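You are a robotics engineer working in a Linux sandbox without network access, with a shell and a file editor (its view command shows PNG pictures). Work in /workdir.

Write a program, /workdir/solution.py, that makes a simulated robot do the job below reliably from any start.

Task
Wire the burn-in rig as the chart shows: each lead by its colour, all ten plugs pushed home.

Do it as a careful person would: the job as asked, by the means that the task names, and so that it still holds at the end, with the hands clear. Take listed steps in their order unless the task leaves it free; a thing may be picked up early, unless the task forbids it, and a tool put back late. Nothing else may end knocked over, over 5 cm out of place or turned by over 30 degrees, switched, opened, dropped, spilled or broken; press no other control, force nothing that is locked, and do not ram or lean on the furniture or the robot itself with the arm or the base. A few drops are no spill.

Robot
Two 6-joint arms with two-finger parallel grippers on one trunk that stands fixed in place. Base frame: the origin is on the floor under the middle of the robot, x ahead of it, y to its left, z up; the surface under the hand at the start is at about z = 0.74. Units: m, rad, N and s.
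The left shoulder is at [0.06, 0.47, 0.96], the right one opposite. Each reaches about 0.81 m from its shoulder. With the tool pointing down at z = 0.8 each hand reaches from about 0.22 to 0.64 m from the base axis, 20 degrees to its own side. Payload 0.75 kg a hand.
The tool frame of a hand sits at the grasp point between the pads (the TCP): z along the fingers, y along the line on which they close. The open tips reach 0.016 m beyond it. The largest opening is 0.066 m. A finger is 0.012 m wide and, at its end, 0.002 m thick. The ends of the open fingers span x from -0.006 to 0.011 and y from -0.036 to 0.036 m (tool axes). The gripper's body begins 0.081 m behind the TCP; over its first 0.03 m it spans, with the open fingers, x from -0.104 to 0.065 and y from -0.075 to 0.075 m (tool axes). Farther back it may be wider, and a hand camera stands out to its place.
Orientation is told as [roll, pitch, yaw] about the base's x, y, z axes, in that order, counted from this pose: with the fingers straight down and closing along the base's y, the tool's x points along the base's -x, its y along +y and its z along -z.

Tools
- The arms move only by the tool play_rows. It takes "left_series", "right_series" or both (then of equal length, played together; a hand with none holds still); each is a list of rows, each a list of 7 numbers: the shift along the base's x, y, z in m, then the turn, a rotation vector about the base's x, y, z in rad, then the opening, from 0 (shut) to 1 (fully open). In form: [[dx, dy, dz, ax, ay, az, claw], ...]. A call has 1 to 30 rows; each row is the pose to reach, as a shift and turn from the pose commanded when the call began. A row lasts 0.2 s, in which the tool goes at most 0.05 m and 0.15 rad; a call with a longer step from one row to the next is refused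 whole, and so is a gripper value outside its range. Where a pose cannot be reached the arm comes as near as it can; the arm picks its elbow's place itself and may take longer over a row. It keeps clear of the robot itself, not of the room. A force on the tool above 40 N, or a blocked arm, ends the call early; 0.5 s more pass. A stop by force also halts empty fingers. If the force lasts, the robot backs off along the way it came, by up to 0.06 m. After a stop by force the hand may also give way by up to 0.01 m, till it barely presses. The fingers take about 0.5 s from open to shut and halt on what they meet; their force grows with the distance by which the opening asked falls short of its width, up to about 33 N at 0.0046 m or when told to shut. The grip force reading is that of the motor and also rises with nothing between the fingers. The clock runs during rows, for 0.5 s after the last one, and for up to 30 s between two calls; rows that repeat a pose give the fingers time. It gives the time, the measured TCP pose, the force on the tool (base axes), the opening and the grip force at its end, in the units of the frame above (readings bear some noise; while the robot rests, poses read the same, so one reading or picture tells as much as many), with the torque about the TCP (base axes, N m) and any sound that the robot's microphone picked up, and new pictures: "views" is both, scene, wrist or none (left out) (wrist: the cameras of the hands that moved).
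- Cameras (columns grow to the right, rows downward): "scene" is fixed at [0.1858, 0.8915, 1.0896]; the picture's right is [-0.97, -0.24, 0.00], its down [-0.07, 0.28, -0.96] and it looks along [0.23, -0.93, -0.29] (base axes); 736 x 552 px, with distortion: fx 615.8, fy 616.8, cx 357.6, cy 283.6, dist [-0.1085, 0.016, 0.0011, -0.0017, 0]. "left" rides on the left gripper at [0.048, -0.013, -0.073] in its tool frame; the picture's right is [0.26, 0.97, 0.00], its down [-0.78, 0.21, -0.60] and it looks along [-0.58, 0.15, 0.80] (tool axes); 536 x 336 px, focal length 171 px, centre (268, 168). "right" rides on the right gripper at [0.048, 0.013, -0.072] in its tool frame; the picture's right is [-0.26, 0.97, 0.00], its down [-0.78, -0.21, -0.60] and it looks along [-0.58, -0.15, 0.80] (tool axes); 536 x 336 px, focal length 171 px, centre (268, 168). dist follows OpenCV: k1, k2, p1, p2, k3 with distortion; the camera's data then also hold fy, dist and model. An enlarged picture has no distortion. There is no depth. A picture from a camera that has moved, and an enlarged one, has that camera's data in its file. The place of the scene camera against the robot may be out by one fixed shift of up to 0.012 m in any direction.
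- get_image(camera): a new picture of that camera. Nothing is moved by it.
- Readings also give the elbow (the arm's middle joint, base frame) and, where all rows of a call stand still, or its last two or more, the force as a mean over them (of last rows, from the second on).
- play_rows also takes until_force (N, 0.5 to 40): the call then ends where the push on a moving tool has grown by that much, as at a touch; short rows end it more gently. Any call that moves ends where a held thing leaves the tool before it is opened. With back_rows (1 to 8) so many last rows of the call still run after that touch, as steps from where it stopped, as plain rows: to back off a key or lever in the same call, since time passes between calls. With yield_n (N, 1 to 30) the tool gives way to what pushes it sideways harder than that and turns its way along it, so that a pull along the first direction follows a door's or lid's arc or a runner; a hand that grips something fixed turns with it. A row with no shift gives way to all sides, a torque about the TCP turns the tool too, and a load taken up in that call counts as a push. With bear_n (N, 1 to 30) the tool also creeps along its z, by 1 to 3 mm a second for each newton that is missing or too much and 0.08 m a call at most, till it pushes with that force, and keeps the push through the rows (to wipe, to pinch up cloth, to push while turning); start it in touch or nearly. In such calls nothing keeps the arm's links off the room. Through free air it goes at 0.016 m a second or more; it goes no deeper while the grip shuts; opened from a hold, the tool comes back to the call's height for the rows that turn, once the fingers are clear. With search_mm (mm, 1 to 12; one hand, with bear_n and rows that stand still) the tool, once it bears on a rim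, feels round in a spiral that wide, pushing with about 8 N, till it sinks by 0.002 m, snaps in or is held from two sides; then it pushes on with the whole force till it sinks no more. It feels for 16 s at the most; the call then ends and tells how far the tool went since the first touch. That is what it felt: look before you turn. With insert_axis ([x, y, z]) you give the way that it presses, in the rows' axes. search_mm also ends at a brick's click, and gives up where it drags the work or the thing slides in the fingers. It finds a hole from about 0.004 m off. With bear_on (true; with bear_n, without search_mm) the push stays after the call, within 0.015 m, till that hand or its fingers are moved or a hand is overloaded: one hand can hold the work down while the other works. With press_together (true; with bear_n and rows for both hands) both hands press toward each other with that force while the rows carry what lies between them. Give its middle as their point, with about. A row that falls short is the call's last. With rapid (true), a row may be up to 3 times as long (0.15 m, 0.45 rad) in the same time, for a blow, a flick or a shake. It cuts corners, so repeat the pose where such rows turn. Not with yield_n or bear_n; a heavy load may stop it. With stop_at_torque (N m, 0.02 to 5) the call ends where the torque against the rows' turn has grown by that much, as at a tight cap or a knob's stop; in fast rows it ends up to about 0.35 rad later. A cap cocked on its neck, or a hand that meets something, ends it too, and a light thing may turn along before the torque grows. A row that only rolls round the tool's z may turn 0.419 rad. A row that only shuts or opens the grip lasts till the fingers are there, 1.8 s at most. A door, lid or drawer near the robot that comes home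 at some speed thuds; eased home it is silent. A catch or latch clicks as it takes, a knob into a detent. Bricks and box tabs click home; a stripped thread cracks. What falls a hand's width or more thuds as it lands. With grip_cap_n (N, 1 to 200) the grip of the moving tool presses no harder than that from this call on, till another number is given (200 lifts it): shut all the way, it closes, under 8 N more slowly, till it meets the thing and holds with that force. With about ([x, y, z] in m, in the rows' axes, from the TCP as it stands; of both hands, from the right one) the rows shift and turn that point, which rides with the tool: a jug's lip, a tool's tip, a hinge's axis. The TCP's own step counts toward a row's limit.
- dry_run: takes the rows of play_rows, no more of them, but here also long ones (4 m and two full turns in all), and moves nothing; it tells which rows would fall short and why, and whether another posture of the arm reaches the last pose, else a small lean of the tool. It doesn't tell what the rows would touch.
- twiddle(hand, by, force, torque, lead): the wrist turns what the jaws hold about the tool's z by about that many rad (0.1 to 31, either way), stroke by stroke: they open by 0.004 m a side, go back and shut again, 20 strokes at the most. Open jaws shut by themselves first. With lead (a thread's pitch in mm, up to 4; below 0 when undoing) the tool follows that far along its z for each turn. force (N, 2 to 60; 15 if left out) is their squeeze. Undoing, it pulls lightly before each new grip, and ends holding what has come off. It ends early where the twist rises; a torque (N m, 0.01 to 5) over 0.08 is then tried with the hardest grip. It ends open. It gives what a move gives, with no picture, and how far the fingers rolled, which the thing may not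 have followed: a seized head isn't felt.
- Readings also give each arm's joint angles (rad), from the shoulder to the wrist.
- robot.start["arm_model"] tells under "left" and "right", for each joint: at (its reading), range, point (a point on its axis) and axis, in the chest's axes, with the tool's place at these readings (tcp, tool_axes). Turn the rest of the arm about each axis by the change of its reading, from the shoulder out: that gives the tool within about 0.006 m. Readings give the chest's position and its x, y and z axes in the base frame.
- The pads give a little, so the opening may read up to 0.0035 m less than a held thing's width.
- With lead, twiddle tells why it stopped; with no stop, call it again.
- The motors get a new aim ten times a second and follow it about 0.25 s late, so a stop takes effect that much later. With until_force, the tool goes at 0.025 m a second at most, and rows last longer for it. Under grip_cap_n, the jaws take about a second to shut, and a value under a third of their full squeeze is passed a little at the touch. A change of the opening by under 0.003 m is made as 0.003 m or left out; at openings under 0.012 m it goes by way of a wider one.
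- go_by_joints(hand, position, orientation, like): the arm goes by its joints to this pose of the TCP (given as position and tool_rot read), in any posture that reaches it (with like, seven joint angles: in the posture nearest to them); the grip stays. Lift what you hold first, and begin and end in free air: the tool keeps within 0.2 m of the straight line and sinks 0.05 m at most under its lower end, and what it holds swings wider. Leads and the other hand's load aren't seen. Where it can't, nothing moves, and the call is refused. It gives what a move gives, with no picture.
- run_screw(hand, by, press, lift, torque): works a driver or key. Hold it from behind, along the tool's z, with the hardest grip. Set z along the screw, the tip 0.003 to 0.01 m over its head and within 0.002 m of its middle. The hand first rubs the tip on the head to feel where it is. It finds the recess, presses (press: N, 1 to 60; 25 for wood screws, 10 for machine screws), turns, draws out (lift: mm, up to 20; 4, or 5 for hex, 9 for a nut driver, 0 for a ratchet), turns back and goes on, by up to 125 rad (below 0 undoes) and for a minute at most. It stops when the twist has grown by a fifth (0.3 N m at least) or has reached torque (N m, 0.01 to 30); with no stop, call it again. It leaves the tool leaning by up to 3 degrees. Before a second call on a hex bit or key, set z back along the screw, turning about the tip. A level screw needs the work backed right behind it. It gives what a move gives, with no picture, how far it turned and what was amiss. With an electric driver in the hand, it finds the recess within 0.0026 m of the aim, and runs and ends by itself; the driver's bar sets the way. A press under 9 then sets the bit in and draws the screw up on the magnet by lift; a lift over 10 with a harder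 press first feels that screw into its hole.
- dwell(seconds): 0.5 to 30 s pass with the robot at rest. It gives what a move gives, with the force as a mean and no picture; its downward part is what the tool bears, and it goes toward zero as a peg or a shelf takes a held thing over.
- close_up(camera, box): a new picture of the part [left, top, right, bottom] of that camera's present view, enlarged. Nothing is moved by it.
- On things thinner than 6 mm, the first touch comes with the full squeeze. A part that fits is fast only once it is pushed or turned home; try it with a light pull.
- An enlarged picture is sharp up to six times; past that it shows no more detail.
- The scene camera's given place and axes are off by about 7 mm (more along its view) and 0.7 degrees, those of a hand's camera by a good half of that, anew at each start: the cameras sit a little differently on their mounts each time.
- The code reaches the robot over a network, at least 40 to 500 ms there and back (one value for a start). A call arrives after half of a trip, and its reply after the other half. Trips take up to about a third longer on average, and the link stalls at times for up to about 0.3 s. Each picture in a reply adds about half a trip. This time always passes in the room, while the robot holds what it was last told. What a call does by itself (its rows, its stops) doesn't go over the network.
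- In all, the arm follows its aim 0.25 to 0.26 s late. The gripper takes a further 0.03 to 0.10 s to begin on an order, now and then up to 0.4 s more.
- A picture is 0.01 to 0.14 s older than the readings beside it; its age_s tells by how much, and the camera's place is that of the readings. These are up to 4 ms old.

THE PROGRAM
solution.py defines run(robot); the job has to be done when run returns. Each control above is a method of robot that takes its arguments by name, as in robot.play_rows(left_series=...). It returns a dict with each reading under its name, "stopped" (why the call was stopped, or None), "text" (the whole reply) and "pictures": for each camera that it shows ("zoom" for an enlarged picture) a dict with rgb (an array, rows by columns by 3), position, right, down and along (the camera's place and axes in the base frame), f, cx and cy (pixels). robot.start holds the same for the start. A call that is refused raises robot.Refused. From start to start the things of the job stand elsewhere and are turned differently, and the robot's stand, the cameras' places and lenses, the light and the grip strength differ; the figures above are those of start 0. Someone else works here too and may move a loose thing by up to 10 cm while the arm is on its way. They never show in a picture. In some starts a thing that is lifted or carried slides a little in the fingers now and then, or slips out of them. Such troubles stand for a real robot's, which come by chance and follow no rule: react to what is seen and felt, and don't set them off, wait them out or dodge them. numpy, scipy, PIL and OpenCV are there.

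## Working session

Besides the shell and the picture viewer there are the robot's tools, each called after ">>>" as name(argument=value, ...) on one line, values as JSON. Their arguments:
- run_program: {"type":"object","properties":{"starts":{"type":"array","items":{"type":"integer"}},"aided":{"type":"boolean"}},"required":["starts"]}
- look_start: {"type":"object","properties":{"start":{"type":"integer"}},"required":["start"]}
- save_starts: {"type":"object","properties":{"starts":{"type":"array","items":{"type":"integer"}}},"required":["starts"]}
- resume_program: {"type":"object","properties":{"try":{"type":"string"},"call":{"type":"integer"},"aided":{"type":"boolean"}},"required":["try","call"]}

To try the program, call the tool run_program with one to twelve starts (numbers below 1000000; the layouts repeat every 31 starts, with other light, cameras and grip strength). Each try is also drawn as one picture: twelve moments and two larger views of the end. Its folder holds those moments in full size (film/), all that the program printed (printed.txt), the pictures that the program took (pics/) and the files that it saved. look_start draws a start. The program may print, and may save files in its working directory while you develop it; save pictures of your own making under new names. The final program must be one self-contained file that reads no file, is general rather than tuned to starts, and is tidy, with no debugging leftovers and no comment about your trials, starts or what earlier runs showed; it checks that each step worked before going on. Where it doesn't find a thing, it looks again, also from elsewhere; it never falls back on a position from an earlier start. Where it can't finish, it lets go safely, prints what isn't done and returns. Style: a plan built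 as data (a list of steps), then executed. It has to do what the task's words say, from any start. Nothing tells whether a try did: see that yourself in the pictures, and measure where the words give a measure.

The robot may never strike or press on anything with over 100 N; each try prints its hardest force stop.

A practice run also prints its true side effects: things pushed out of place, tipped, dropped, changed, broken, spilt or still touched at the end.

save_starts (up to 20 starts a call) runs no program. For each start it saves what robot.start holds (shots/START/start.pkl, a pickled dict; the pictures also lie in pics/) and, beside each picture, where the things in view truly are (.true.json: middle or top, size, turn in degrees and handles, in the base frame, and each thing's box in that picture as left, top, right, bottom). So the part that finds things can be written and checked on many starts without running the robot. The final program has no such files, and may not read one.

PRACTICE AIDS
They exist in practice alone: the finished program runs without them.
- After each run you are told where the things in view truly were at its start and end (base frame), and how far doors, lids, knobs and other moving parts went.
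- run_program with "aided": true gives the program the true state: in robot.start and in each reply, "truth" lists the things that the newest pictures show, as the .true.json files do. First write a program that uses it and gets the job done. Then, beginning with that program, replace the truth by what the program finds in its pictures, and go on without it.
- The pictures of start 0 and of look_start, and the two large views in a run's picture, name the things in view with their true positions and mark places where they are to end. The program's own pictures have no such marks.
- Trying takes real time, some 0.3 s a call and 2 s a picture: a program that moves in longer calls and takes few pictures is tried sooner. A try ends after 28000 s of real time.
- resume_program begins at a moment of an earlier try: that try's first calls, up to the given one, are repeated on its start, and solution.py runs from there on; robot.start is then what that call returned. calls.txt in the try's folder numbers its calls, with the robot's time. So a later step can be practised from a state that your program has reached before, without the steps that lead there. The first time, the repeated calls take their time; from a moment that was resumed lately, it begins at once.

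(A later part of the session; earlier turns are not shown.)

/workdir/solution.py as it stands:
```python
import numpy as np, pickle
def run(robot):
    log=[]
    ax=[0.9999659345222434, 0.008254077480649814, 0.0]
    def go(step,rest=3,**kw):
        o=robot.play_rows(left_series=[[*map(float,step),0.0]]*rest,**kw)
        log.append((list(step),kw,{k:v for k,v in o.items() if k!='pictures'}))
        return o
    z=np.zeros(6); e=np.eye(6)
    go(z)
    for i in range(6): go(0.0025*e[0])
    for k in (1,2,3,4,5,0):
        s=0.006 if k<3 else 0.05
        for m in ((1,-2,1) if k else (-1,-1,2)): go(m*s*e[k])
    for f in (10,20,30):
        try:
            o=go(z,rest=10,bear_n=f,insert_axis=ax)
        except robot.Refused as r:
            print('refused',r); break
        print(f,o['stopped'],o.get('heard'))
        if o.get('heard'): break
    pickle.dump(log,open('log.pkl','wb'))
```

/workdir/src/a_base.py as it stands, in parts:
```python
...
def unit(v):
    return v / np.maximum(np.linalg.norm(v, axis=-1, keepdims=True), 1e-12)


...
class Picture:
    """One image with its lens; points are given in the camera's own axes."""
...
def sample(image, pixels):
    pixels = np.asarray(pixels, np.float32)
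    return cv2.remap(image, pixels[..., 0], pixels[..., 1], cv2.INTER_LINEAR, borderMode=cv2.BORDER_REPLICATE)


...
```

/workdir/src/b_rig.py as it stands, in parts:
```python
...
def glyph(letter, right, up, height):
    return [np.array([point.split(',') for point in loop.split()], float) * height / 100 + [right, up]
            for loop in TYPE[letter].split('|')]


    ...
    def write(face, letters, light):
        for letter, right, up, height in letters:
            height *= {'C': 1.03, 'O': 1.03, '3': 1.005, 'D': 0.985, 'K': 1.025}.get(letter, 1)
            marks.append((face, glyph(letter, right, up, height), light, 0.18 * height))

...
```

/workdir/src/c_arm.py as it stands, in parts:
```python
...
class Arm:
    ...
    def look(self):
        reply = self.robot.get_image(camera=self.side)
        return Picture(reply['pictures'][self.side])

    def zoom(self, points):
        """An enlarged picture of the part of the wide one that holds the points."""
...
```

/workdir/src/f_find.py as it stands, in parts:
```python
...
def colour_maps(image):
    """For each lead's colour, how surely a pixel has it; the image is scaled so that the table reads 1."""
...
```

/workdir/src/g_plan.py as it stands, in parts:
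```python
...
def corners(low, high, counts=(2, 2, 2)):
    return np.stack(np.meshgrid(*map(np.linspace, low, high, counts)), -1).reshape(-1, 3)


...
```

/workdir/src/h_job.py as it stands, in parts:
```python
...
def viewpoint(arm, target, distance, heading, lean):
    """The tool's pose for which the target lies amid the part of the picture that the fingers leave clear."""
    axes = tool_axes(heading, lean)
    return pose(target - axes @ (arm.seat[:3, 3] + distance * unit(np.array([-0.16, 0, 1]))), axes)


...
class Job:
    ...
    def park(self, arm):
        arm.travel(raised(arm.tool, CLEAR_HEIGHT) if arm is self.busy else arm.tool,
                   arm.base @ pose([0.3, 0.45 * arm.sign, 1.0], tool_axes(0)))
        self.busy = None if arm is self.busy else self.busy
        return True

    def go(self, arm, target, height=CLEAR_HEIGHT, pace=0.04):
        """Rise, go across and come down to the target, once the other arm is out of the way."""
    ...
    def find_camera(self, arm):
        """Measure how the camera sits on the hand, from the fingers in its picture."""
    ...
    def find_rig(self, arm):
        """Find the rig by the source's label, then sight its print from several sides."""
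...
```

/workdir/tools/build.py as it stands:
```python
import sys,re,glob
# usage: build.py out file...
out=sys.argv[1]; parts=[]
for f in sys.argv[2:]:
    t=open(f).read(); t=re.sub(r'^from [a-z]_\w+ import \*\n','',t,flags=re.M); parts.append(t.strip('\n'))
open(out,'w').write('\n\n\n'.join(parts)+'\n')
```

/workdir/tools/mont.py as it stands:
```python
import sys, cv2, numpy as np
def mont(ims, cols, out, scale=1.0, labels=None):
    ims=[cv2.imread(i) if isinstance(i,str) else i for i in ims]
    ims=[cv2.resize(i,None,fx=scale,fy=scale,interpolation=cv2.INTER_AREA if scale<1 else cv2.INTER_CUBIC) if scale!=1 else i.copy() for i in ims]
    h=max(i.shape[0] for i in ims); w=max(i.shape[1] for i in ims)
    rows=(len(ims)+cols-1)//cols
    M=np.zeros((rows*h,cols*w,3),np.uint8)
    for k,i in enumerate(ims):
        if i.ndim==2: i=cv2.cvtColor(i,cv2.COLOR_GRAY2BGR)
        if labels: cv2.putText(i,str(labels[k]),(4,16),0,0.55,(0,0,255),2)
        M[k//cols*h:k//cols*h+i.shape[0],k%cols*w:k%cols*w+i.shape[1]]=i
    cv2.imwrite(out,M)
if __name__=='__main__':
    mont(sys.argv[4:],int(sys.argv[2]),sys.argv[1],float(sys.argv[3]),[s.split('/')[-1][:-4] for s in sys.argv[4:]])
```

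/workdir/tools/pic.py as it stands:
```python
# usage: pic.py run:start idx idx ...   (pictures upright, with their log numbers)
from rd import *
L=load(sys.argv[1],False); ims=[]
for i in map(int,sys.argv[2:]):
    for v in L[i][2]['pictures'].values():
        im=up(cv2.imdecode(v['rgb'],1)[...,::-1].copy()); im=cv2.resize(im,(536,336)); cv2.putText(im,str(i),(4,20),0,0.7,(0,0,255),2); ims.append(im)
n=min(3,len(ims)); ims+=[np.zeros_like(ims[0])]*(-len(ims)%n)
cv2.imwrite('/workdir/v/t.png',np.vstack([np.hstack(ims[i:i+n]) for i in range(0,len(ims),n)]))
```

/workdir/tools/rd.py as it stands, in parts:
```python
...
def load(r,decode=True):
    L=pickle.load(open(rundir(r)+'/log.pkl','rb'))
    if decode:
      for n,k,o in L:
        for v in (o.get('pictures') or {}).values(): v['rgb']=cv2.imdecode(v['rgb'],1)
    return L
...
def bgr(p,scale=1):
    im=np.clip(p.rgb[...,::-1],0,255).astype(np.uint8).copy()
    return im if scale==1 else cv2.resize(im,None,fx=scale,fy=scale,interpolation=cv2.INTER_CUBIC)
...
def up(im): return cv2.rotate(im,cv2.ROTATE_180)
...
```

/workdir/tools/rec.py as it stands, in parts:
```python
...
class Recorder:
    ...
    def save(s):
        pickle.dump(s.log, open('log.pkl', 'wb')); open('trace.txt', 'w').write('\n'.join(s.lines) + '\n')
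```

View /workdir/v/t.png

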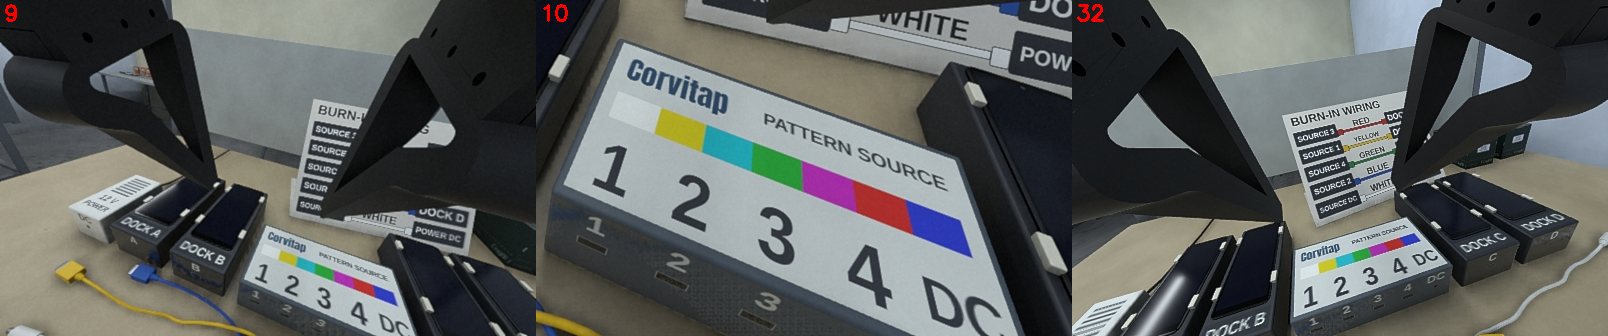

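```bash
cd /workdir && cat > tools/exp4.py <<'EOF'
from h_job import *
def run(robot):
    robot = Recorder(robot)
    try: body(robot)
    finally: robot.save()

def body(robot):
    job = Job(robot)
    robot.job = job
    for arm in job.arms: job.park(arm)
    arm = job.arms[1]
    job.find_camera(arm); job.find_rig(arm)
    mid = np.array([0.335, -0.11, 0.12])
    for d, h, lean in ((0.5, 0.1, 0.95), (0.55, 0.35, 1.05), (0.45, -0.1, 0.8)):
        ok = job.go(arm, viewpoint(arm, mid, d, h, lean), 0)
        arm.look(); arm.zoom(mid + corners([-0.1, -0.24, -0.12], [0.1, 0.24, 0.12]))
EOF
python tools/build.py solution.py src/[a-y]_*.py tools/rec.py tools/exp4.py
```

```text
(no output)
```

>>> run_program(starts=[0,4,9,13,17,22,26,29])

```text
start 0: the program ran to its end; ended at 39 s after 25 calls; force stops 0; side effects: none; picture: runs/014_start0/film.png
truly, at the start (base frame, m): red lead middle [0.349, 0.078, 0.743]; red plug middle [0.357, 0.35, 0.746], turned -1.0 degrees; red plug middle [0.342, -0.193, 0.746], turned 179.0 degrees; yellow lead middle [0.492, 0.168, 0.743]; yellow plug middle [0.496, 0.4, 0.746], turned -1.0 degrees; yellow plug middle [0.487, -0.063, 0.746], turned 179.0 degrees; green lead middle [0.279, -0.013, 0.743]; green plug middle [0.296, 0.258, 0.746], turned -4.0 degrees; green plug middle [0.262, -0.284, 0.746], turned 176.0 degrees; blue lead middle [0.445, -0.116, 0.743]; blue plug middle [0.463, 0.155, 0.746], turned -4.0 degrees; blue plug middle [0.427, -0.387, 0.746], turned 176.0 degrees; white lead middle [0.406, 0.089, 0.742]; white plug middle [0.444, 0.444, 0.746], turned -6.0 degrees; white plug middle [0.367, -0.266, 0.746], turned 174.0 degrees
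truly, at the end (base frame, m): red lead middle [0.349, 0.078, 0.743]; red plug middle [0.357, 0.35, 0.746], turned -1.0 degrees; red plug middle [0.342, -0.193, 0.746], turned 179.0 degrees; yellow lead middle [0.492, 0.168, 0.743]; yellow plug middle [0.496, 0.4, 0.746], turned -1.0 degrees; yellow plug middle [0.487, -0.063, 0.746], turned 179.0 degrees; green lead middle [0.279, -0.013, 0.743]; green plug middle [0.296, 0.258, 0.746], turned -4.0 degrees; green plug middle [0.262, -0.284, 0.746], turned 176.0 degrees; blue lead middle [0.445, -0.116, 0.743]; blue plug middle [0.463, 0.155, 0.746], turned -4.0 degrees; blue plug middle [0.427, -0.387, 0.746], turned 176.0 degrees; white lead middle [0.406, 0.089, 0.742]; white plug middle [0.444, 0.444, 0.746], turned -6.0 degrees; white plug middle [0.367, -0.266, 0.746], turned 174.0 degrees; wiring chart middle [0.849, -0.057, 0.873], turned -91.0 degrees

start 4: the program ran to its end; ended at 36 s after 25 calls; force stops 0; side effects: none; picture: runs/014_start4/film.png
truly, at the start (base frame, m): red lead middle [0.382, 0.028, 0.743]; red plug middle [0.413, 0.298, 0.746], turned -7.0 degrees; red plug middle [0.351, -0.242, 0.746], turned 173.0 degrees; yellow lead middle [0.465, 0.103, 0.743]; yellow plug middle [0.488, 0.334, 0.746], turned -2.0 degrees; yellow plug middle [0.429, -0.125, 0.746], turned 171.0 degrees; green lead middle [0.291, 0.01, 0.743]; green plug middle [0.301, 0.281, 0.746], turned -2.0 degrees; green plug middle [0.281, -0.262, 0.746], turned 178.0 degrees; blue lead middle [0.42, -0.116, 0.743]; blue plug middle [0.413, 0.155, 0.746], turned 2.0 degrees; blue plug middle [0.428, -0.388, 0.746], turned -178.0 degrees; white lead middle [0.436, -0.158, 0.744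]; white plug middle [0.256, 0.065, 0.746], turned 84.0 degrees; white plug middle [0.452, -0.498, 0.746], turned 179.0 degrees
truly, at the end (base frame, m): red lead middle [0.382, 0.028, 0.743]; red plug middle [0.413, 0.298, 0.746], turned -7.0 degrees; red plug middle [0.351, -0.242, 0.746], turned 173.0 degrees; yellow lead middle [0.465, 0.103, 0.743]; yellow plug middle [0.488, 0.334, 0.746], turned -2.0 degrees; yellow plug middle [0.429, -0.125, 0.746], turned 171.0 degrees; green lead middle [0.291, 0.01, 0.743]; green plug middle [0.301, 0.281, 0.746], turned -2.0 degrees; green plug middle [0.281, -0.262, 0.746], turned 178.0 degrees; blue lead middle [0.42, -0.116, 0.743]; blue plug middle [0.413, 0.155, 0.746], turned 2.0 degrees; blue plug middle [0.428, -0.388, 0.746], turned -178.0 degrees; white lead middle [0.436, -0.158, 0.744]; white plug middle [0.256, 0.065, 0.746], turned 84.0 degrees; white plug middle [0.452, -0.498, 0.746], turned 179.0 degrees; wiring chart middle [0.854, 0.031, 0.873], turned -85.0 degrees

start 9: the program ran to its end; ended at 34 s after 25 calls; force stops 0; side effects: none; picture: runs/014_start9/film.png
truly, at the start (base frame, m): red lead middle [0.376, 0.158, 0.743]; red plug middle [0.341, 0.427, 0.746], turned 8.0 degrees; red plug middle [0.416, -0.11, 0.746], turned -175.0 degrees; yellow lead middle [0.437, -0.045, 0.743]; yellow plug middle [0.443, 0.186, 0.746], turned -1.0 degrees; yellow plug middle [0.431, -0.277, 0.746], turned 179.0 degrees; green lead middle [0.242, -0.002, 0.743]; green plug middle [0.242, 0.269, 0.746], turned 0.0 degrees; green plug middle [0.242, -0.274, 0.746], turned -180.0 degrees; blue lead middle [0.404, -0.021, 0.743]; blue plug middle [0.435, 0.248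, 0.746], turned -8.0 degrees; blue plug middle [0.364, -0.289, 0.746], turned 175.0 degrees; white lead middle [0.377, -0.052, 0.742]; white plug middle [0.337, 0.301, 0.746], turned 7.0 degrees; white plug middle [0.421, -0.403, 0.746], turned -175.0 degrees
truly, at the end (base frame, m): red lead middle [0.376, 0.158, 0.743]; red plug middle [0.341, 0.427, 0.746], turned 8.0 degrees; red plug middle [0.416, -0.11, 0.746], turned -175.0 degrees; yellow lead middle [0.437, -0.045, 0.743]; yellow plug middle [0.443, 0.186, 0.746], turned -1.0 degrees; yellow plug middle [0.431, -0.277, 0.746], turned 179.0 degrees; green lead middle [0.242, -0.002, 0.743]; green plug middle [0.242, -0.274, 0.746], turned -180.0 degrees; blue lead middle [0.404, -0.021, 0.743]; blue plug middle [0.435, 0.248, 0.746], turned -8.0 degrees; blue plug middle [0.364, -0.289, 0.746], turned 175.0 degrees; white lead middle [0.377, -0.052, 0.742]; white plug middle [0.337, 0.301, 0.746], turned 7.0 degrees; white plug middle [0.421, -0.403, 0.746], turned -175.0 degrees; wiring chart middle [0.818, -0.072, 0.873], turned -93.0 degrees

start 13: the program ran to its end; ended at 36 s after 25 calls; force stops 0; side effects: none; picture: runs/014_start13/film.png
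truly, at the start (base frame, m): red lead middle [0.301, 0.073, 0.743]; red plug middle [0.315, 0.344, 0.746], turned -3.0 degrees; red plug middle [0.286, -0.198, 0.746], turned 177.0 degrees; yellow lead middle [0.383, -0.026, 0.744]; yellow plug middle [0.402, 0.204, 0.746], turned -3.0 degrees; yellow plug middle [0.336, -0.251, 0.746], turned 158.0 degrees; green lead middle [0.239, -0.066, 0.743]; green plug middle [0.25, 0.205, 0.746], turned -2.0 degrees; green plug middle [0.227, -0.338, 0.746], turned 178.0 degrees; blue lead middle [0.412, -0.137, 0.743]; blue plug middle [0.43, 0.131, 0.746], turned 6.0 degrees; blue plug middle [0.38, -0.406, 0.746], turned 176.0 degrees; white lead middle [0.402, -0.048, 0.743]; white plug middle [0.36, 0.306, 0.746], turned 7.0 degrees; white plug middle [0.452, -0.401, 0.746], turned -173.0 degrees
truly, at the end (base frame, m): red lead middle [0.301, 0.073, 0.743]; red plug middle [0.315, 0.344, 0.746], turned -3.0 degrees; red plug middle [0.286, -0.198, 0.746], turned 177.0 degrees; yellow lead middle [0.383, -0.026, 0.744]; yellow plug middle [0.402, 0.204, 0.746], turned -3.0 degrees; yellow plug middle [0.336, -0.251, 0.746], turned 158.0 degrees; green lead middle [0.239, -0.066, 0.743]; green plug middle [0.25, 0.205, 0.746], turned -2.0 degrees; green plug middle [0.227, -0.338, 0.746], turned 178.0 degrees; blue lead middle [0.412, -0.137, 0.743]; blue plug middle [0.43, 0.131, 0.746], turned 6.0 degrees; blue plug middle [0.38, -0.406, 0.746], turned 176.0 degrees; white lead middle [0.402, -0.048, 0.743]; white plug middle [0.36, 0.306, 0.746], turned 7.0 degrees; white plug middle [0.452, -0.401, 0.746], turned -173.0 degrees; wiring chart middle [0.771, 0.02, 0.873], turned -98.0 degrees

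start 17: the program ran to its end; ended at 36 s after 25 calls; force stops 0; side effects: none; picture: runs/014_start17/film.png
truly, at the start (base frame, m): red lead middle [0.321, -0.071, 0.743]; red plug middle [0.347, 0.199, 0.746], turned -6.0 degrees; red plug middle [0.294, -0.342, 0.746], turned 174.0 degrees; yellow lead middle [0.396, 0.01, 0.743]; yellow plug middle [0.386, 0.242, 0.746], turned 3.0 degrees; yellow plug middle [0.419, -0.22, 0.748], turned -170.0 degrees; green lead middle [0.216, -0.079, 0.743]; green plug middle [0.216, 0.193, 0.746], turned 0.0 degrees; green plug middle [0.215, -0.35, 0.746], turned 180.0 degrees; blue lead middle [0.412, -0.186, 0.743]; blue plug middle [0.419, 0.085, 0.746], turned -2.0 degrees; blue plug middle [0.404, -0.458, 0.746], turned 178.0 degrees; white lead middle [0.439, -0.169, 0.742]; white plug middle [0.44, 0.188, 0.746], turned 0.0 degrees; white plug middle [0.437, -0.526, 0.746], turned 180.0 degrees
truly, at the end (base frame, m): red lead middle [0.321, -0.071, 0.743]; red plug middle [0.347, 0.199, 0.746], turned -6.0 degrees; yellow lead middle [0.396, 0.01, 0.743]; yellow plug middle [0.386, 0.242, 0.746], turned 3.0 degrees; yellow plug middle [0.419, -0.22, 0.748], turned -170.0 degrees; green lead middle [0.216, -0.079, 0.743]; green plug middle [0.216, 0.193, 0.746], turned 0.0 degrees; green plug middle [0.215, -0.35, 0.746], turned 180.0 degrees; blue lead middle [0.412, -0.186, 0.743]; blue plug middle [0.419, 0.085, 0.746], turned -2.0 degrees; white lead middle [0.439, -0.169, 0.742]; white plug middle [0.44, 0.188, 0.746], turned 0.0 degrees; wiring chart middle [0.816, -0.048, 0.873], turned -95.0 degrees

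start 22: the program ran to its end; ended at 37 s after 25 calls; force stops 0; side effects: none; picture: runs/014_start22/film.png
truly, at the start (base frame, m): red lead middle [0.38, 0.044, 0.743]; red plug middle [0.421, 0.312, 0.746], turned -6.0 degrees; red plug middle [0.328, -0.223, 0.746], turned 166.0 degrees; yellow lead middle [0.478, 0.06, 0.743]; yellow plug middle [0.496, 0.291, 0.746], turned -4.0 degrees; yellow plug middle [0.465, -0.17, 0.746], turned 176.0 degrees; green lead middle [0.395, -0.038, 0.743]; green plug middle [0.467, 0.222, 0.746], turned -14.0 degrees; green plug middle [0.334, -0.302, 0.746], turned 164.0 degrees; blue lead middle [0.427, -0.183, 0.744]; blue plug middle [0.493, 0.076, 0.746], turned -15.0 degrees; blue plug middle [0.395, -0.449, 0.746], turned -177.0 degrees; white lead middle [0.414, 0.041, 0.743]; white plug middle [0.352, 0.392, 0.746], turned 10.0 degrees; white plug middle [0.468, -0.312, 0.746], turned -173.0 degrees
truly, at the end (base frame, m): red lead middle [0.38, 0.044, 0.743]; red plug middle [0.421, 0.312, 0.746], turned -6.0 degrees; red plug middle [0.328, -0.223, 0.746], turned 166.0 degrees; yellow lead middle [0.478, 0.06, 0.743]; yellow plug middle [0.496, 0.291, 0.746], turned -4.0 degrees; yellow plug middle [0.465, -0.17, 0.746], turned 176.0 degrees; green lead middle [0.395, -0.038, 0.743]; green plug middle [0.467, 0.222, 0.746], turned -14.0 degrees; green plug middle [0.334, -0.302, 0.746], turned 164.0 degrees; blue lead middle [0.427, -0.183, 0.744]; blue plug middle [0.493, 0.076, 0.746], turned -15.0 degrees; blue plug middle [0.395, -0.449, 0.746], turned -177.0 degrees; white lead middle [0.414, 0.041, 0.743]; white plug middle [0.352, 0.392, 0.746], turned 10.0 degrees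; white plug middle [0.468, -0.312, 0.746], turned -173.0 degrees; wiring chart middle [0.831, -0.122, 0.873], turned -84.0 degrees

start 26: the program ran to its end; ended at 39 s after 25 calls; force stops 0; side effects: none; picture: runs/014_start26/film.png
truly, at the start (base frame, m): red lead middle [0.225, 0.025, 0.743]; red plug middle [0.199, 0.295, 0.746], turned 5.0 degrees; red plug middle [0.251, -0.246, 0.746], turned -175.0 degrees; yellow lead middle [0.379, 0.048, 0.743]; yellow plug middle [0.388, 0.279, 0.746], turned -2.0 degrees; yellow plug middle [0.369, -0.183, 0.746], turned 178.0 degrees; green lead middle [0.189, -0.106, 0.743]; green plug middle [0.193, -0.377, 0.746], turned -179.0 degrees; blue lead middle [0.307, -0.072, 0.743]; blue plug middle [0.297, 0.199, 0.746], turned 2.0 degrees; blue plug middle [0.317, -0.344, 0.746], turned -178.0 degrees; white lead middle [0.328, 0.005, 0.742]; white plug middle [0.295, 0.36, 0.746], turned 5.0 degrees; white plug middle [0.36, -0.35, 0.746], turned -175.0 degrees
truly, at the end (base frame, m): red lead middle [0.225, 0.025, 0.743]; red plug middle [0.199, 0.295, 0.746], turned 5.0 degrees; red plug middle [0.251, -0.246, 0.746], turned -175.0 degrees; yellow lead middle [0.379, 0.048, 0.743]; yellow plug middle [0.388, 0.279, 0.746], turned -2.0 degrees; yellow plug middle [0.369, -0.183, 0.746], turned 178.0 degrees; blue lead middle [0.307, -0.072, 0.743]; blue plug middle [0.297, 0.199, 0.746], turned 2.0 degrees; blue plug middle [0.317, -0.344, 0.746], turned -178.0 degrees; white lead middle [0.328, 0.005, 0.742]; white plug middle [0.295, 0.36, 0.746], turned 5.0 degrees; white plug middle [0.36, -0.35, 0.746], turned -175.0 degrees; wiring chart middle [0.762, 0.044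, 0.873], turned -94.0 degrees

start 29: the program ran to its end; ended at 42 s after 25 calls; force stops 0; side effects: none; picture: runs/014_start29/film.png
truly, at the start (base frame, m): red lead middle [0.286, 0.087, 0.743]; red plug middle [0.26, 0.355, 0.746], turned 15.0 degrees; red plug middle [0.301, -0.184, 0.746], turned -172.0 degrees; yellow lead middle [0.448, 0.026, 0.743]; yellow plug middle [0.448, 0.257, 0.746], turned 0.0 degrees; yellow plug middle [0.446, -0.206, 0.746], turned -180.0 degrees; green lead middle [0.274, -0.085, 0.743]; green plug middle [0.253, 0.186, 0.746], turned 6.0 degrees; green plug middle [0.292, -0.356, 0.746], turned -176.0 degrees; blue lead middle [0.36, -0.041, 0.743]; blue plug middle [0.348, 0.23, 0.746], turned 3.0 degrees; blue plug middle [0.372, -0.312, 0.746], turned -177.0 degrees; white lead middle [0.383, 0.072, 0.742]; white plug middle [0.35, 0.428, 0.746], turned 5.0 degrees; white plug middle [0.415, -0.283, 0.746], turned -175.0 degrees
truly, at the end (base frame, m): red lead middle [0.286, 0.087, 0.743]; red plug middle [0.26, 0.355, 0.746], turned 15.0 degrees; red plug middle [0.301, -0.184, 0.746], turned -172.0 degrees; yellow lead middle [0.448, 0.026, 0.743]; yellow plug middle [0.448, 0.257, 0.746], turned 0.0 degrees; yellow plug middle [0.446, -0.206, 0.746], turned -180.0 degrees; green lead middle [0.274, -0.085, 0.743]; green plug middle [0.253, 0.186, 0.746], turned 6.0 degrees; green plug middle [0.292, -0.356, 0.746], turned -176.0 degrees; blue lead middle [0.36, -0.041, 0.743]; blue plug middle [0.348, 0.23, 0.746], turned 3.0 degrees; blue plug middle [0.372, -0.312, 0.746], turned -177.0 degrees; white lead middle [0.383, 0.072, 0.742]; white plug middle [0.35, 0.428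, 0.746], turned 5.0 degrees; white plug middle [0.415, -0.283, 0.746], turned -175.0 degrees; wiring chart middle [0.804, -0.099, 0.873], turned -90.0 degrees
```

```bash
cd /workdir/tools && python - <<'EOF'
from rd import *
ims=[]
for s in (0,4,13,26):
    L=load(f'14:{s}')
    z=[o['pictures']['zoom']['rgb'] for n,k,o in L[-9:] if n=='close_up']
    print([ (x.shape) for x in z],[round(o['pictures']['zoom']['f']) for n,k,o in L[-9:] if n=='close_up'])
    ims.append(np.hstack([cv2.resize(up(x[...,::-1].copy()),(536,336)) for x in z]))
cv2.imwrite('/workdir/v/t.png',np.vstack(ims))
EOF
```

```text
[(336, 536, 3), (336, 536, 3), (336, 536, 3)] [340, 383, 310]
[(336, 536, 3), (336, 536, 3), (336, 536, 3)] [343, 381, 295]
[(336, 536, 3), (336, 536, 3), (336, 536, 3)] [340, 382, 299]
[(336, 536, 3), (336, 536, 3), (336, 536, 3)] [340, 388, 297]
```

View /workdir/v/t.png

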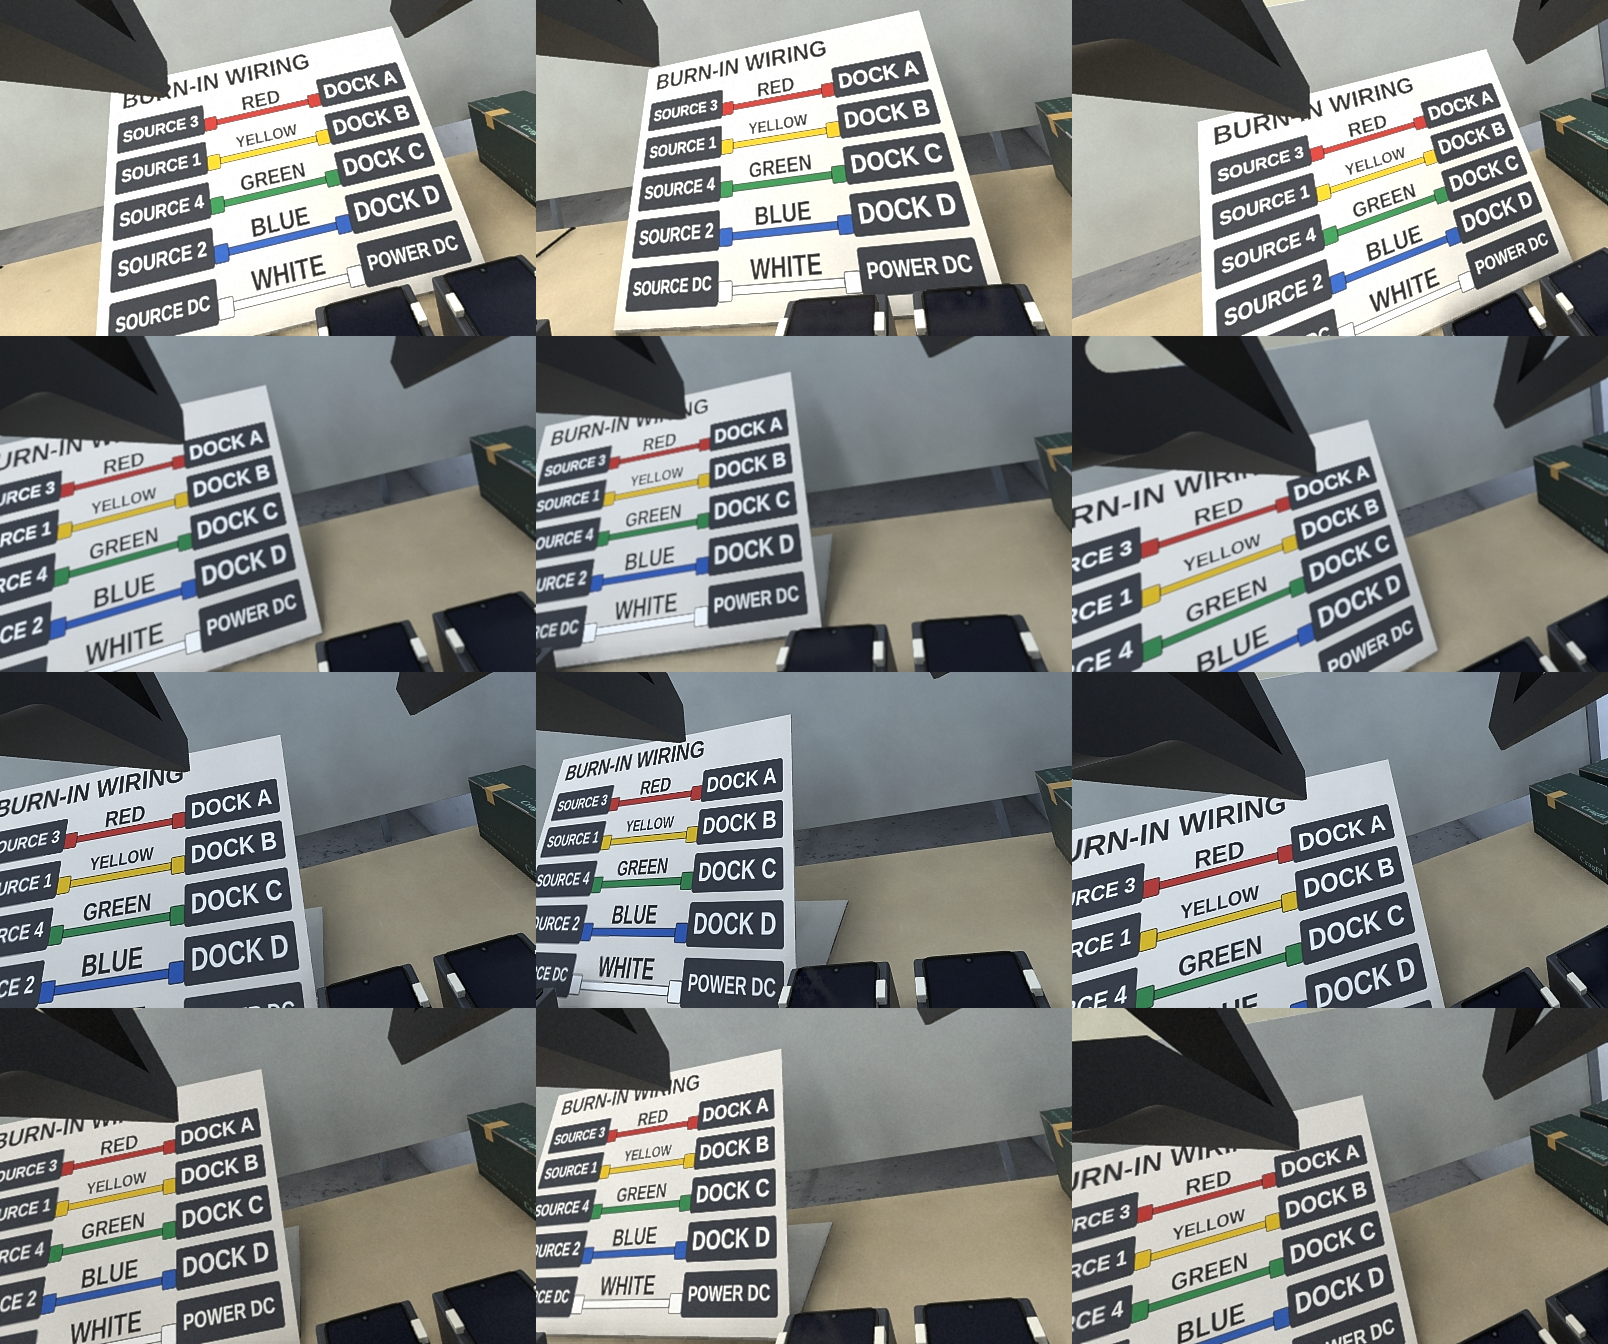

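```bash
cd /workdir && cat > src/f_chart.py <<'EOF'
from e_plug import *
# ---------------------------------------------------------------- the chart

LABEL_SIZE = (240, 72)


def word_pattern(ink):
    """The inked part of an image at a standard size, scaled so that patterns can be compared by their product."""
    left, top, width, height = cv2.boundingRect(np.uint8(ink > 0.5))
    pattern = cv2.GaussianBlur(cv2.resize(ink[top:top + height, left:left + width], (64, 24)), (0, 0), 1.2).ravel()
    return unit(pattern - pattern.mean())


def printed(word):
    ink, right = np.zeros((110, 110 * len(word) + 60), np.float32), 5
    for letter in word:
        loops = glyph(letter, 0, 0, 100)
        cv2.fillPoly(ink, [np.int32(loop * [1, -1] + [right - loops[0][:, 0].min(), 55]) for loop in loops], 1)
        right += np.ptp(loops[0][:, 0]) + 13
    return word_pattern(ink)


def label_outlines(brightness):
    """The corners of the dark oblongs in an image, clockwise from the top left."""
    dark = np.uint8(cv2.GaussianBlur(brightness, (0, 0), 0.7) < 0.55 * cv2.dilate(brightness, np.ones((31, 31))))
    contours, family = cv2.findContours(dark, cv2.RETR_CCOMP, cv2.CHAIN_APPROX_NONE)
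    for contour in (c for c, links in zip(contours, family[0] if contours else ()) if links[3] < 0):
        if not 500 < cv2.contourArea(contour) < 15000:
            continue
        solid = cv2.drawContours(np.zeros_like(dark), [contour], 0, 1, -1)
        size = 2 * int(0.55 * cv2.distanceTransform(solid, cv2.DIST_L2, 3).max()) + 1
        core = cv2.morphologyEx(solid, cv2.MORPH_OPEN, cv2.getStructuringElement(cv2.MORPH_ELLIPSE, (size, size)))
        hull = cv2.convexHull(cv2.findNonZero(core))
        if len(hull) >= 4:
            quad = cv2.approxPolyN(hull.astype(np.float32), 4).reshape(-1, 2)
            ends = np.split(quad[np.argsort(quad[:, 0])], 2)
            (top_left, bottom_left), (top_right, bottom_right) = (end[np.argsort(end[:, 1])] for end in ends)
            yield np.float32([top_left, top_right, bottom_right, bottom_left])


def read_label(brightness, quad):
    """The socket that a label names, or None."""
    warp = cv2.getPerspectiveTransform(quad, np.float32([[0, 0], [1, 0], [1, 1], [0, 1]] * np.array(LABEL_SIZE)))
    face = cv2.warpPerspective(brightness, warp, LABEL_SIZE)[10:-10, 5:-5]
    low, high = np.percentile(face, [25, 97])
    ink = np.clip((face - low) / max(high - low, 20), 0, 1)
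    columns = np.flatnonzero((ink > 0.5).sum(0) > 2)
    if len(columns) < 60:
        return None
    space = np.argmax(np.diff(columns))
    words = [word_pattern(ink[:, first:last + 1]) for first, last in (columns[[0, space]], columns[[space + 1, -1]])]
    likeness = {name: np.array([printed(word) @ seen for word, seen in zip(name.split(), words)]) for name in SOCKETS}
    second, best = sorted(likeness, key=lambda name: likeness[name].sum())[-2:]
    trace('label', best, tuple(likeness[best]), second, tuple(likeness[second]))  # DEV
    return best if likeness[best].min() > 0.6 and (likeness[best] - likeness[second]).sum() > 0.08 else None


def line_colour(image, start, end):
    """The colour of the line that is drawn between two pixels, or None if it isn't one all along."""
    line = start + np.outer(np.linspace(0.2, 0.8, 25), end - start)
    paper = np.median(sample(image, line[None] + 0.11 * (end - start)[::-1] * [-1, 1])[0], 0)
    shades = sample(image, line[None]) / paper
    shares = {colour: np.mean(strength > 0.5) for colour, strength in colour_maps(shades).items()}
    shares['white'] = np.mean((shades.min(2) > 0.7) & (np.ptp(shades, axis=2) < 0.15))
    trace('line', tuple(shares.values()))  # DEV
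    return next((colour for colour, share in shares.items() if share > 0.8), None)


def chart_rows(picture):
    """The chart's rows that can be read in a hand's picture, as {colour: (socket, socket)}."""
    image = np.ascontiguousarray(picture.rgb[::-1, ::-1])
    brightness, rows = image.max(2), {}
    labels = [(read_label(brightness, quad), quad[[0, 3]].mean(0), quad[[1, 2]].mean(0))
              for quad in label_outlines(brightness)]
    for (first, back, start), (second, end, front) in itertools.permutations([l for l in labels if l[0]], 2):
        way = unit(end - start)
        if min(way @ unit(start - back), way @ unit(front - end)) > math.cos(0.08):
            colour = line_colour(image, start, end)
            if colour:
                rows[colour] = (first, second)
    return rows
EOF
cat > tools/chart.py <<'EOF'
from rd import *
import f_find, f_chart
from f_find import *
f_chart.colour_maps=colour_maps
lab=[]
f_chart.trace=lambda *a: lab.append(a)
T={'red': ('SOURCE 3', 'DOCK A'), 'yellow': ('SOURCE 1', 'DOCK B'), 'green': ('SOURCE 4', 'DOCK C'), 'blue': ('SOURCE 2', 'DOCK D'), 'white': ('SOURCE DC', 'POWER DC')}
for s in (0,4,9,13,17,22,26,29):
    L=load(f'14:{s}'); out=[]
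    for n,k,o in L[-9:]:
        for v in (o.get('pictures') or {}).values():
            r=f_chart.chart_rows(Picture(v)); out.append(''.join(c[0] if T[c]==x else c[0].upper()+'!' for c,x in r.items()))
    print(s,out)
for name in SOCKETS:
    a=np.array([l[2]+l[4] for l in lab if l[0]=='label' and l[1]==name]); a=a[a[:,:2].min(1)>0.5]
    print(name,len(a),np.percentile(a[:,0],[10,50]),np.percentile(a[:,1],[10,50]),np.percentile(a[:,:2].sum(1)-a[:,2:].sum(1),[0,10,50]))
EOF
cd tools && time python chart.py
```

```text
0 ['W!', 'W!', '', 'W!', '', 'W!']
4 ['', '', '', 'W!', '', '']
9 ['W!', 'W!', '', 'W!', '', 'W!']
13 ['', '', '', 'W!', 'W!', '']
17 ['W!', 'W!', '', 'W!', 'W!', 'W!']
22 ['W!', 'W!', 'W!', 'W!', 'W!', 'W!']
26 ['', '', '', 'W!', 'W!', '']
29 ['', 'W!', '', 'W!', '', 'W!']
POWER DC 21 [0.67 0.9 ] [0.73 0.89] [0.59 0.64 0.77]
DOCK A 29 [0.68 0.85] [0.8  0.91] [0.69 0.92 1.02]
DOCK B 32 [0.82 0.88] [0.63 0.85] [0.02 0.13 0.27]
SOURCE 1 28 [0.6  0.84] [0.59 0.8 ] [0.01 0.09 0.41]
SOURCE 2 21 [0.66 0.87] [0.62 0.85] [0.08 0.17 0.33]
SOURCE 3 28 [0.68 0.82] [0.59 0.8 ] [0.03 0.16 0.32]
SOURCE 4 7 [0.65 0.86] [0.66 0.82] [0.51 0.58 0.69]
SOURCE DC 7 [0.55 0.67] [0.6  0.82] [0.26 0.38 0.53]
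DOCK C 15 [0.62 0.7 ] [0.81 0.9 ] [0.02 0.38 0.47]
DOCK D 35 [0.66 0.88] [0.67 0.9 ] [0.05 0.11 0.26]
real	0m4.946s
user	0m4.930s
sys	0m0.136s
```

```bash
cd /workdir/tools && cat > chart2.py <<'EOF'
from rd import *
import f_find, f_chart
from f_find import *
f_chart.colour_maps=colour_maps
f_chart.trace=lambda *a: print(a[0],[x if isinstance(x,str) else np.round(x,2) for x in a[1:]]) if a[0]=='line' else None
ims=[]
for s,i in ((0,-4),(4,-4),(22,-4),(13,-4)):
    L=load(f'14:{s}'); p=Picture(L[i][2]['pictures']['zoom'])
    print(f_chart.chart_rows(p))
    im=cv2.resize(up(bgr(p)),None,fx=1.5,fy=1.5); b=np.ascontiguousarray(p.rgb[::-1,::-1]).max(2)
    for q in f_chart.label_outlines(b):
        cv2.polylines(im,[np.int32(q*1.5+.75)],True,(0,0,255)); cv2.putText(im,str(f_chart.read_label(b,q)),tuple(np.int32(q[3]*1.5+[0,12])),0,0.45,(255,0,255))
    ims.append(im)
cv2.imwrite('/workdir/v/t.png',np.vstack([np.hstack(ims[:2]),np.hstack(ims[2:])]))
EOF
python chart2.py
```

```text
line [array([0., 0., 0., 0., 1.])]
line [array([0., 0., 0., 0., 1.])]
line [array([0., 0., 0., 0., 1.])]
line [array([0., 0., 0., 0., 1.])]
{'white': ('SOURCE 3', 'DOCK A')}
line [array([0., 0., 0., 0., 1.])]
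{'white': ('SOURCE 3', 'DOCK A')}
line [array([0., 0., 0., 0., 1.])]
line [array([0., 0., 0., 0., 1.])]
line [array([0., 0., 0., 0., 1.])]
{'white': ('SOURCE 3', 'DOCK A')}
line [array([0., 0., 0., 0., 1.])]
line [array([0., 0., 0., 0., 1.])]
{'white': ('SOURCE 3', 'DOCK A')}
```

View /workdir/v/t.png

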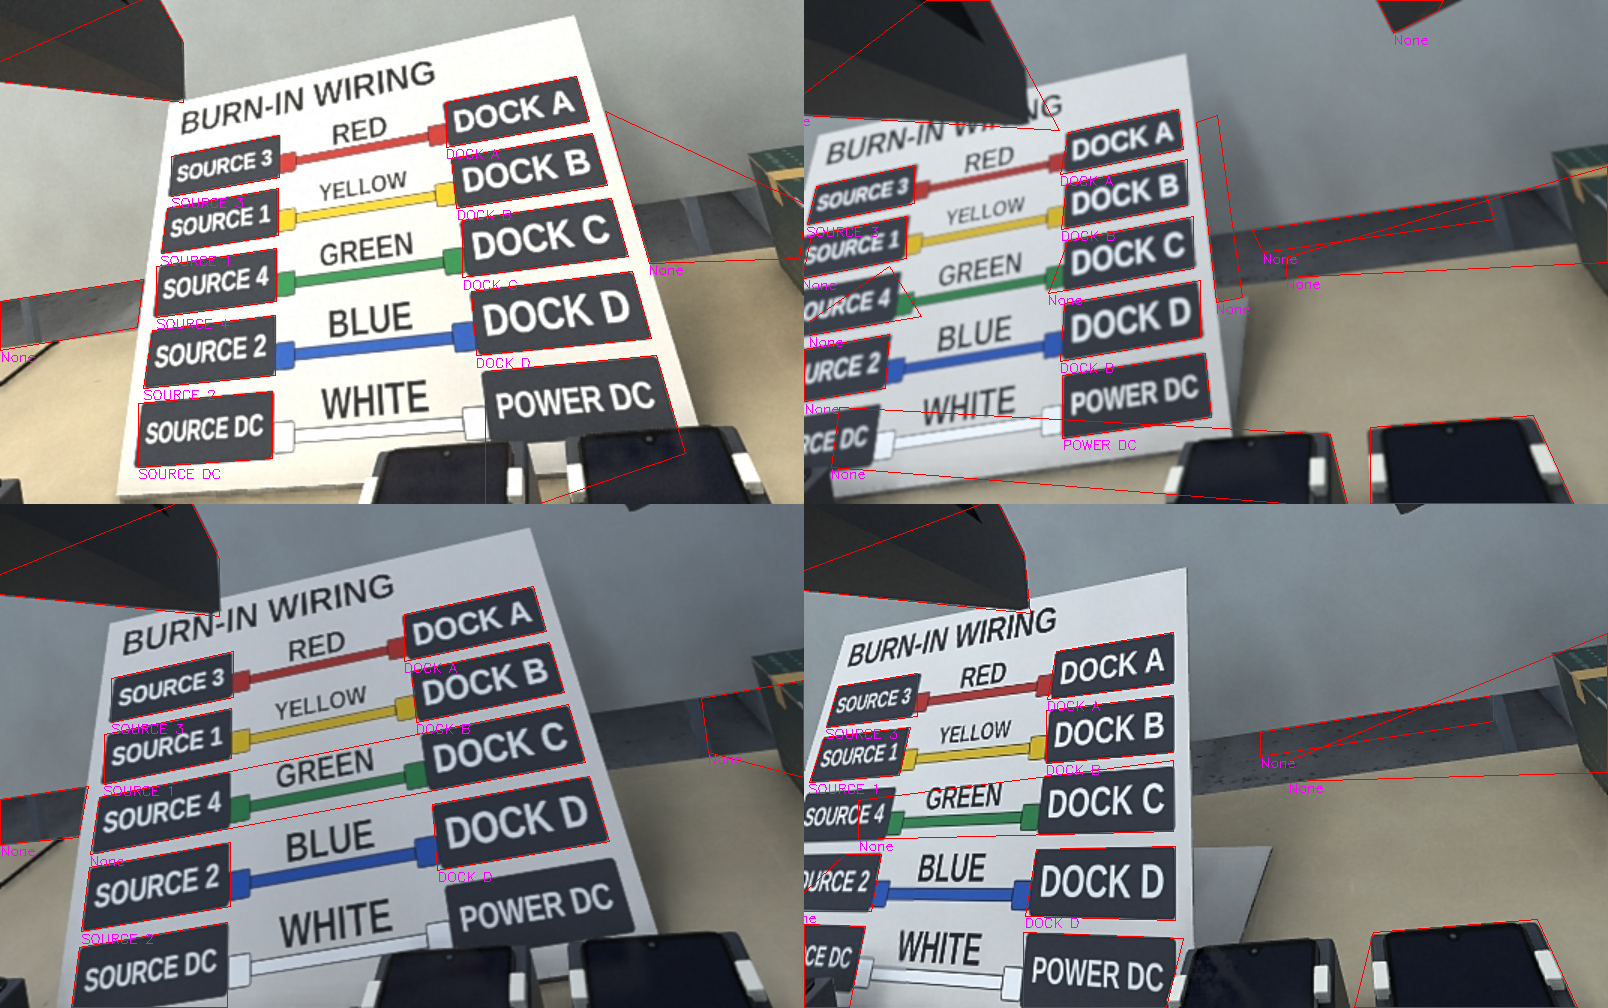

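```bash
cd /workdir && python - <<'EOF'
import re
t=open('src/f_chart.py').read()
a=t.index('def line_colour'); 
t=t[:a]+'''def line_colour(image, start, end):
    """The colour of the line that is drawn between two labels' facing sides, or None."""
    band = np.linspace(*(np.linspace(*side, 24) for side in (start, end)), 40, axis=1)[:, 8:-8]
    shades = sample(image, band)
    shades = shades / np.median(shades.reshape(-1, 3), 0)
    maps = colour_maps(shades)
    maps['white'] = (shades.min(2) > 0.7) & all(maps[colour].mean() < 0.02 for colour in maps if colour != 'white')
    return next((colour for colour, strength in maps.items() if (strength > 0.5).mean(1).max() > 0.8), None)


def chart_rows(picture):
    """The chart's rows that can be read in a hand's picture, as {colour: (socket, socket)}."""
    image = np.ascontiguousarray(picture.rgb[::-1, ::-1])
    brightness, rows = image.max(2), {}
    labels = [(read_label(brightness, quad), quad[[0, 3]], quad[[1, 2]]) for quad in label_outlines(image)]
    for (first, back, start), (second, end, front) in itertools.permutations([each for each in labels if each[0]], 2):
        before, between, after = unit(np.diff(np.mean([back, start, end, front], 1), axis=0))
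        colour = min(between @ before, between @ after) > math.cos(0.08) and line_colour(image, start, end)
        if colour:
            rows[colour] = (first, second)
    return rows
'''
t=t.replace('''def label_outlines(brightness):
    """The corners of the dark oblongs in an image, clockwise from the top left."""
    dark = np.uint8(cv2.GaussianBlur(brightness, (0, 0), 0.7) < 0.55 * cv2.dilate(brightness, np.ones((31, 31))))
''','''def label_outlines(image):
    """The corners of the dark grey oblongs in an image, clockwise from the top left."""
    light = cv2.GaussianBlur(image.max(2) + 0.7 * np.ptp(image, axis=2), (0, 0), 0.7)
    dark = np.uint8(light < 0.6 * cv2.dilate(image.max(2), np.ones((31, 31))))
''')
open('src/f_chart.py','w').write(t)
EOF
cd tools && sed -i 's/f_chart.label_outlines(b)/f_chart.label_outlines(np.ascontiguousarray(p.rgb[::-1,::-1]))/' chart2.py && python chart.py
```

```text
0 ['bgr', 'bgyr', '', 'bgyr', 'gr', 'byr']
4 ['', '', '', 'r', '', '']
9 ['wbg', 'wbgyr', '', 'wbgyr', 'bgr', 'byr']
13 ['y', '', '', 'yr', 'yr', '']
17 ['b', 'gyr', '', 'bgr', 'gy', 'r']
22 ['yr', 'bgyr', 'B!', 'bgyr', '', 'gr']
26 ['g', '', '', 'yr', '', '']
29 ['', 'gr', '', 'bgyr', '', 'gyr']
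POWER DC 21 [0.65 0.89] [0.74 0.9 ] [0.57 0.63 0.77]
DOCK A 34 [0.69 0.87] [0.78 0.89] [0.6  0.85 1.01]
DOCK B 32 [0.79 0.9 ] [0.59 0.9 ] [0.05 0.1  0.28]
SOURCE 1 28 [0.66 0.84] [0.73 0.85] [0.13 0.41 0.57]
SOURCE 2 20 [0.66 0.87] [0.52 0.88] [0.01 0.04 0.33]
SOURCE 3 28 [0.67 0.83] [0.64 0.83] [0.05 0.23 0.34]
SOURCE 4 21 [0.71 0.85] [0.6  0.79] [0.34 0.49 0.65]
SOURCE DC 6 [0.6  0.87] [0.69 0.89] [0.45 0.49 0.61]
DOCK C 38 [0.66 0.87] [0.84 0.95] [0.34 0.42 0.46]
DOCK D 37 [0.72 0.9 ] [0.67 0.9 ] [0.   0.1  0.26]
```

```bash
cd /workdir && grep -B1 -E "held" runs/012_start15/trace.txt | grep sight | cut -c1-100; cd tools; python pic.py 12:15 128 129 131 141 222 227
```

```text
 300 #124 sight 0.96 [ 0.1 -0.1 -0. 0.2 -0. 0.1]
 304 #128 sight 0.97 [ 0.2 -0.1 0.2 0.5 -0.6 -0. ]
 499 #216 sight 0.89 [ 0.1 0. -0.1 0.4 -0.1 -0.7]
 504 #221 sight 0.90 [ 0.1 0. -0. 0. -0.4 1. ]
 555 #235 sight 0.72 [ 0.1 0. -0. 0.7 0.3 0.4]
 558 #238 sight 0.78 [ 0.2 0. -0. 0.5 -0.2 -0. ]
 670 #292 sight 0.97 [-0.1 0.4 -0. 0.6 -0.4 1.1]
 674 #296 sight 0.99 [-0. 0. 0. 0.8 -0.2 0.3]
 734 #325 sight 0.95 [-0.1 -0.1 -0.2 0.3 0.3 -0.1]
 738 #329 sight 0.85 [-0.1 -0. -0.2 -0. 0.1 -0.1]
 798 #361 sight 0.84 [-0.3 -0.2 0. -0.9 -0.1 -0.7]
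 803 #366 sight 0.82 [-0. -0.2 -0.1 0.1 0.1 -0.3]
 847 #391 sight 0.89 [-0.3 0.1 -0.2 -0.2 0.8 -0.5]
 852 #395 sight 0.82 [-0. -0. -0.1 -0.3 0.1 0.4]
 958 #453 sight 0.90 [ 0.1 0.1 0.1 1. -0.1 -0.7]
 962 #457 sight 0.79 [ 0.2 -0.1 -0. 2. 0.2 -0.3]
1066 #506 sight 0.92 [-0. 0. -0.2 0.5 0.6 -0.4]
1070 #510 sight 0.86 [-0.2 -0.3 -0.2 -0.3 0.5 -0.4]
1171 #565 sight 0.83 [ 0.1 0. -0.2 0.3 0.6 -1.2]
1178 #571 sight 0.73 [ 0. 0. 0.1 0.2 -0.2 0.1]
```

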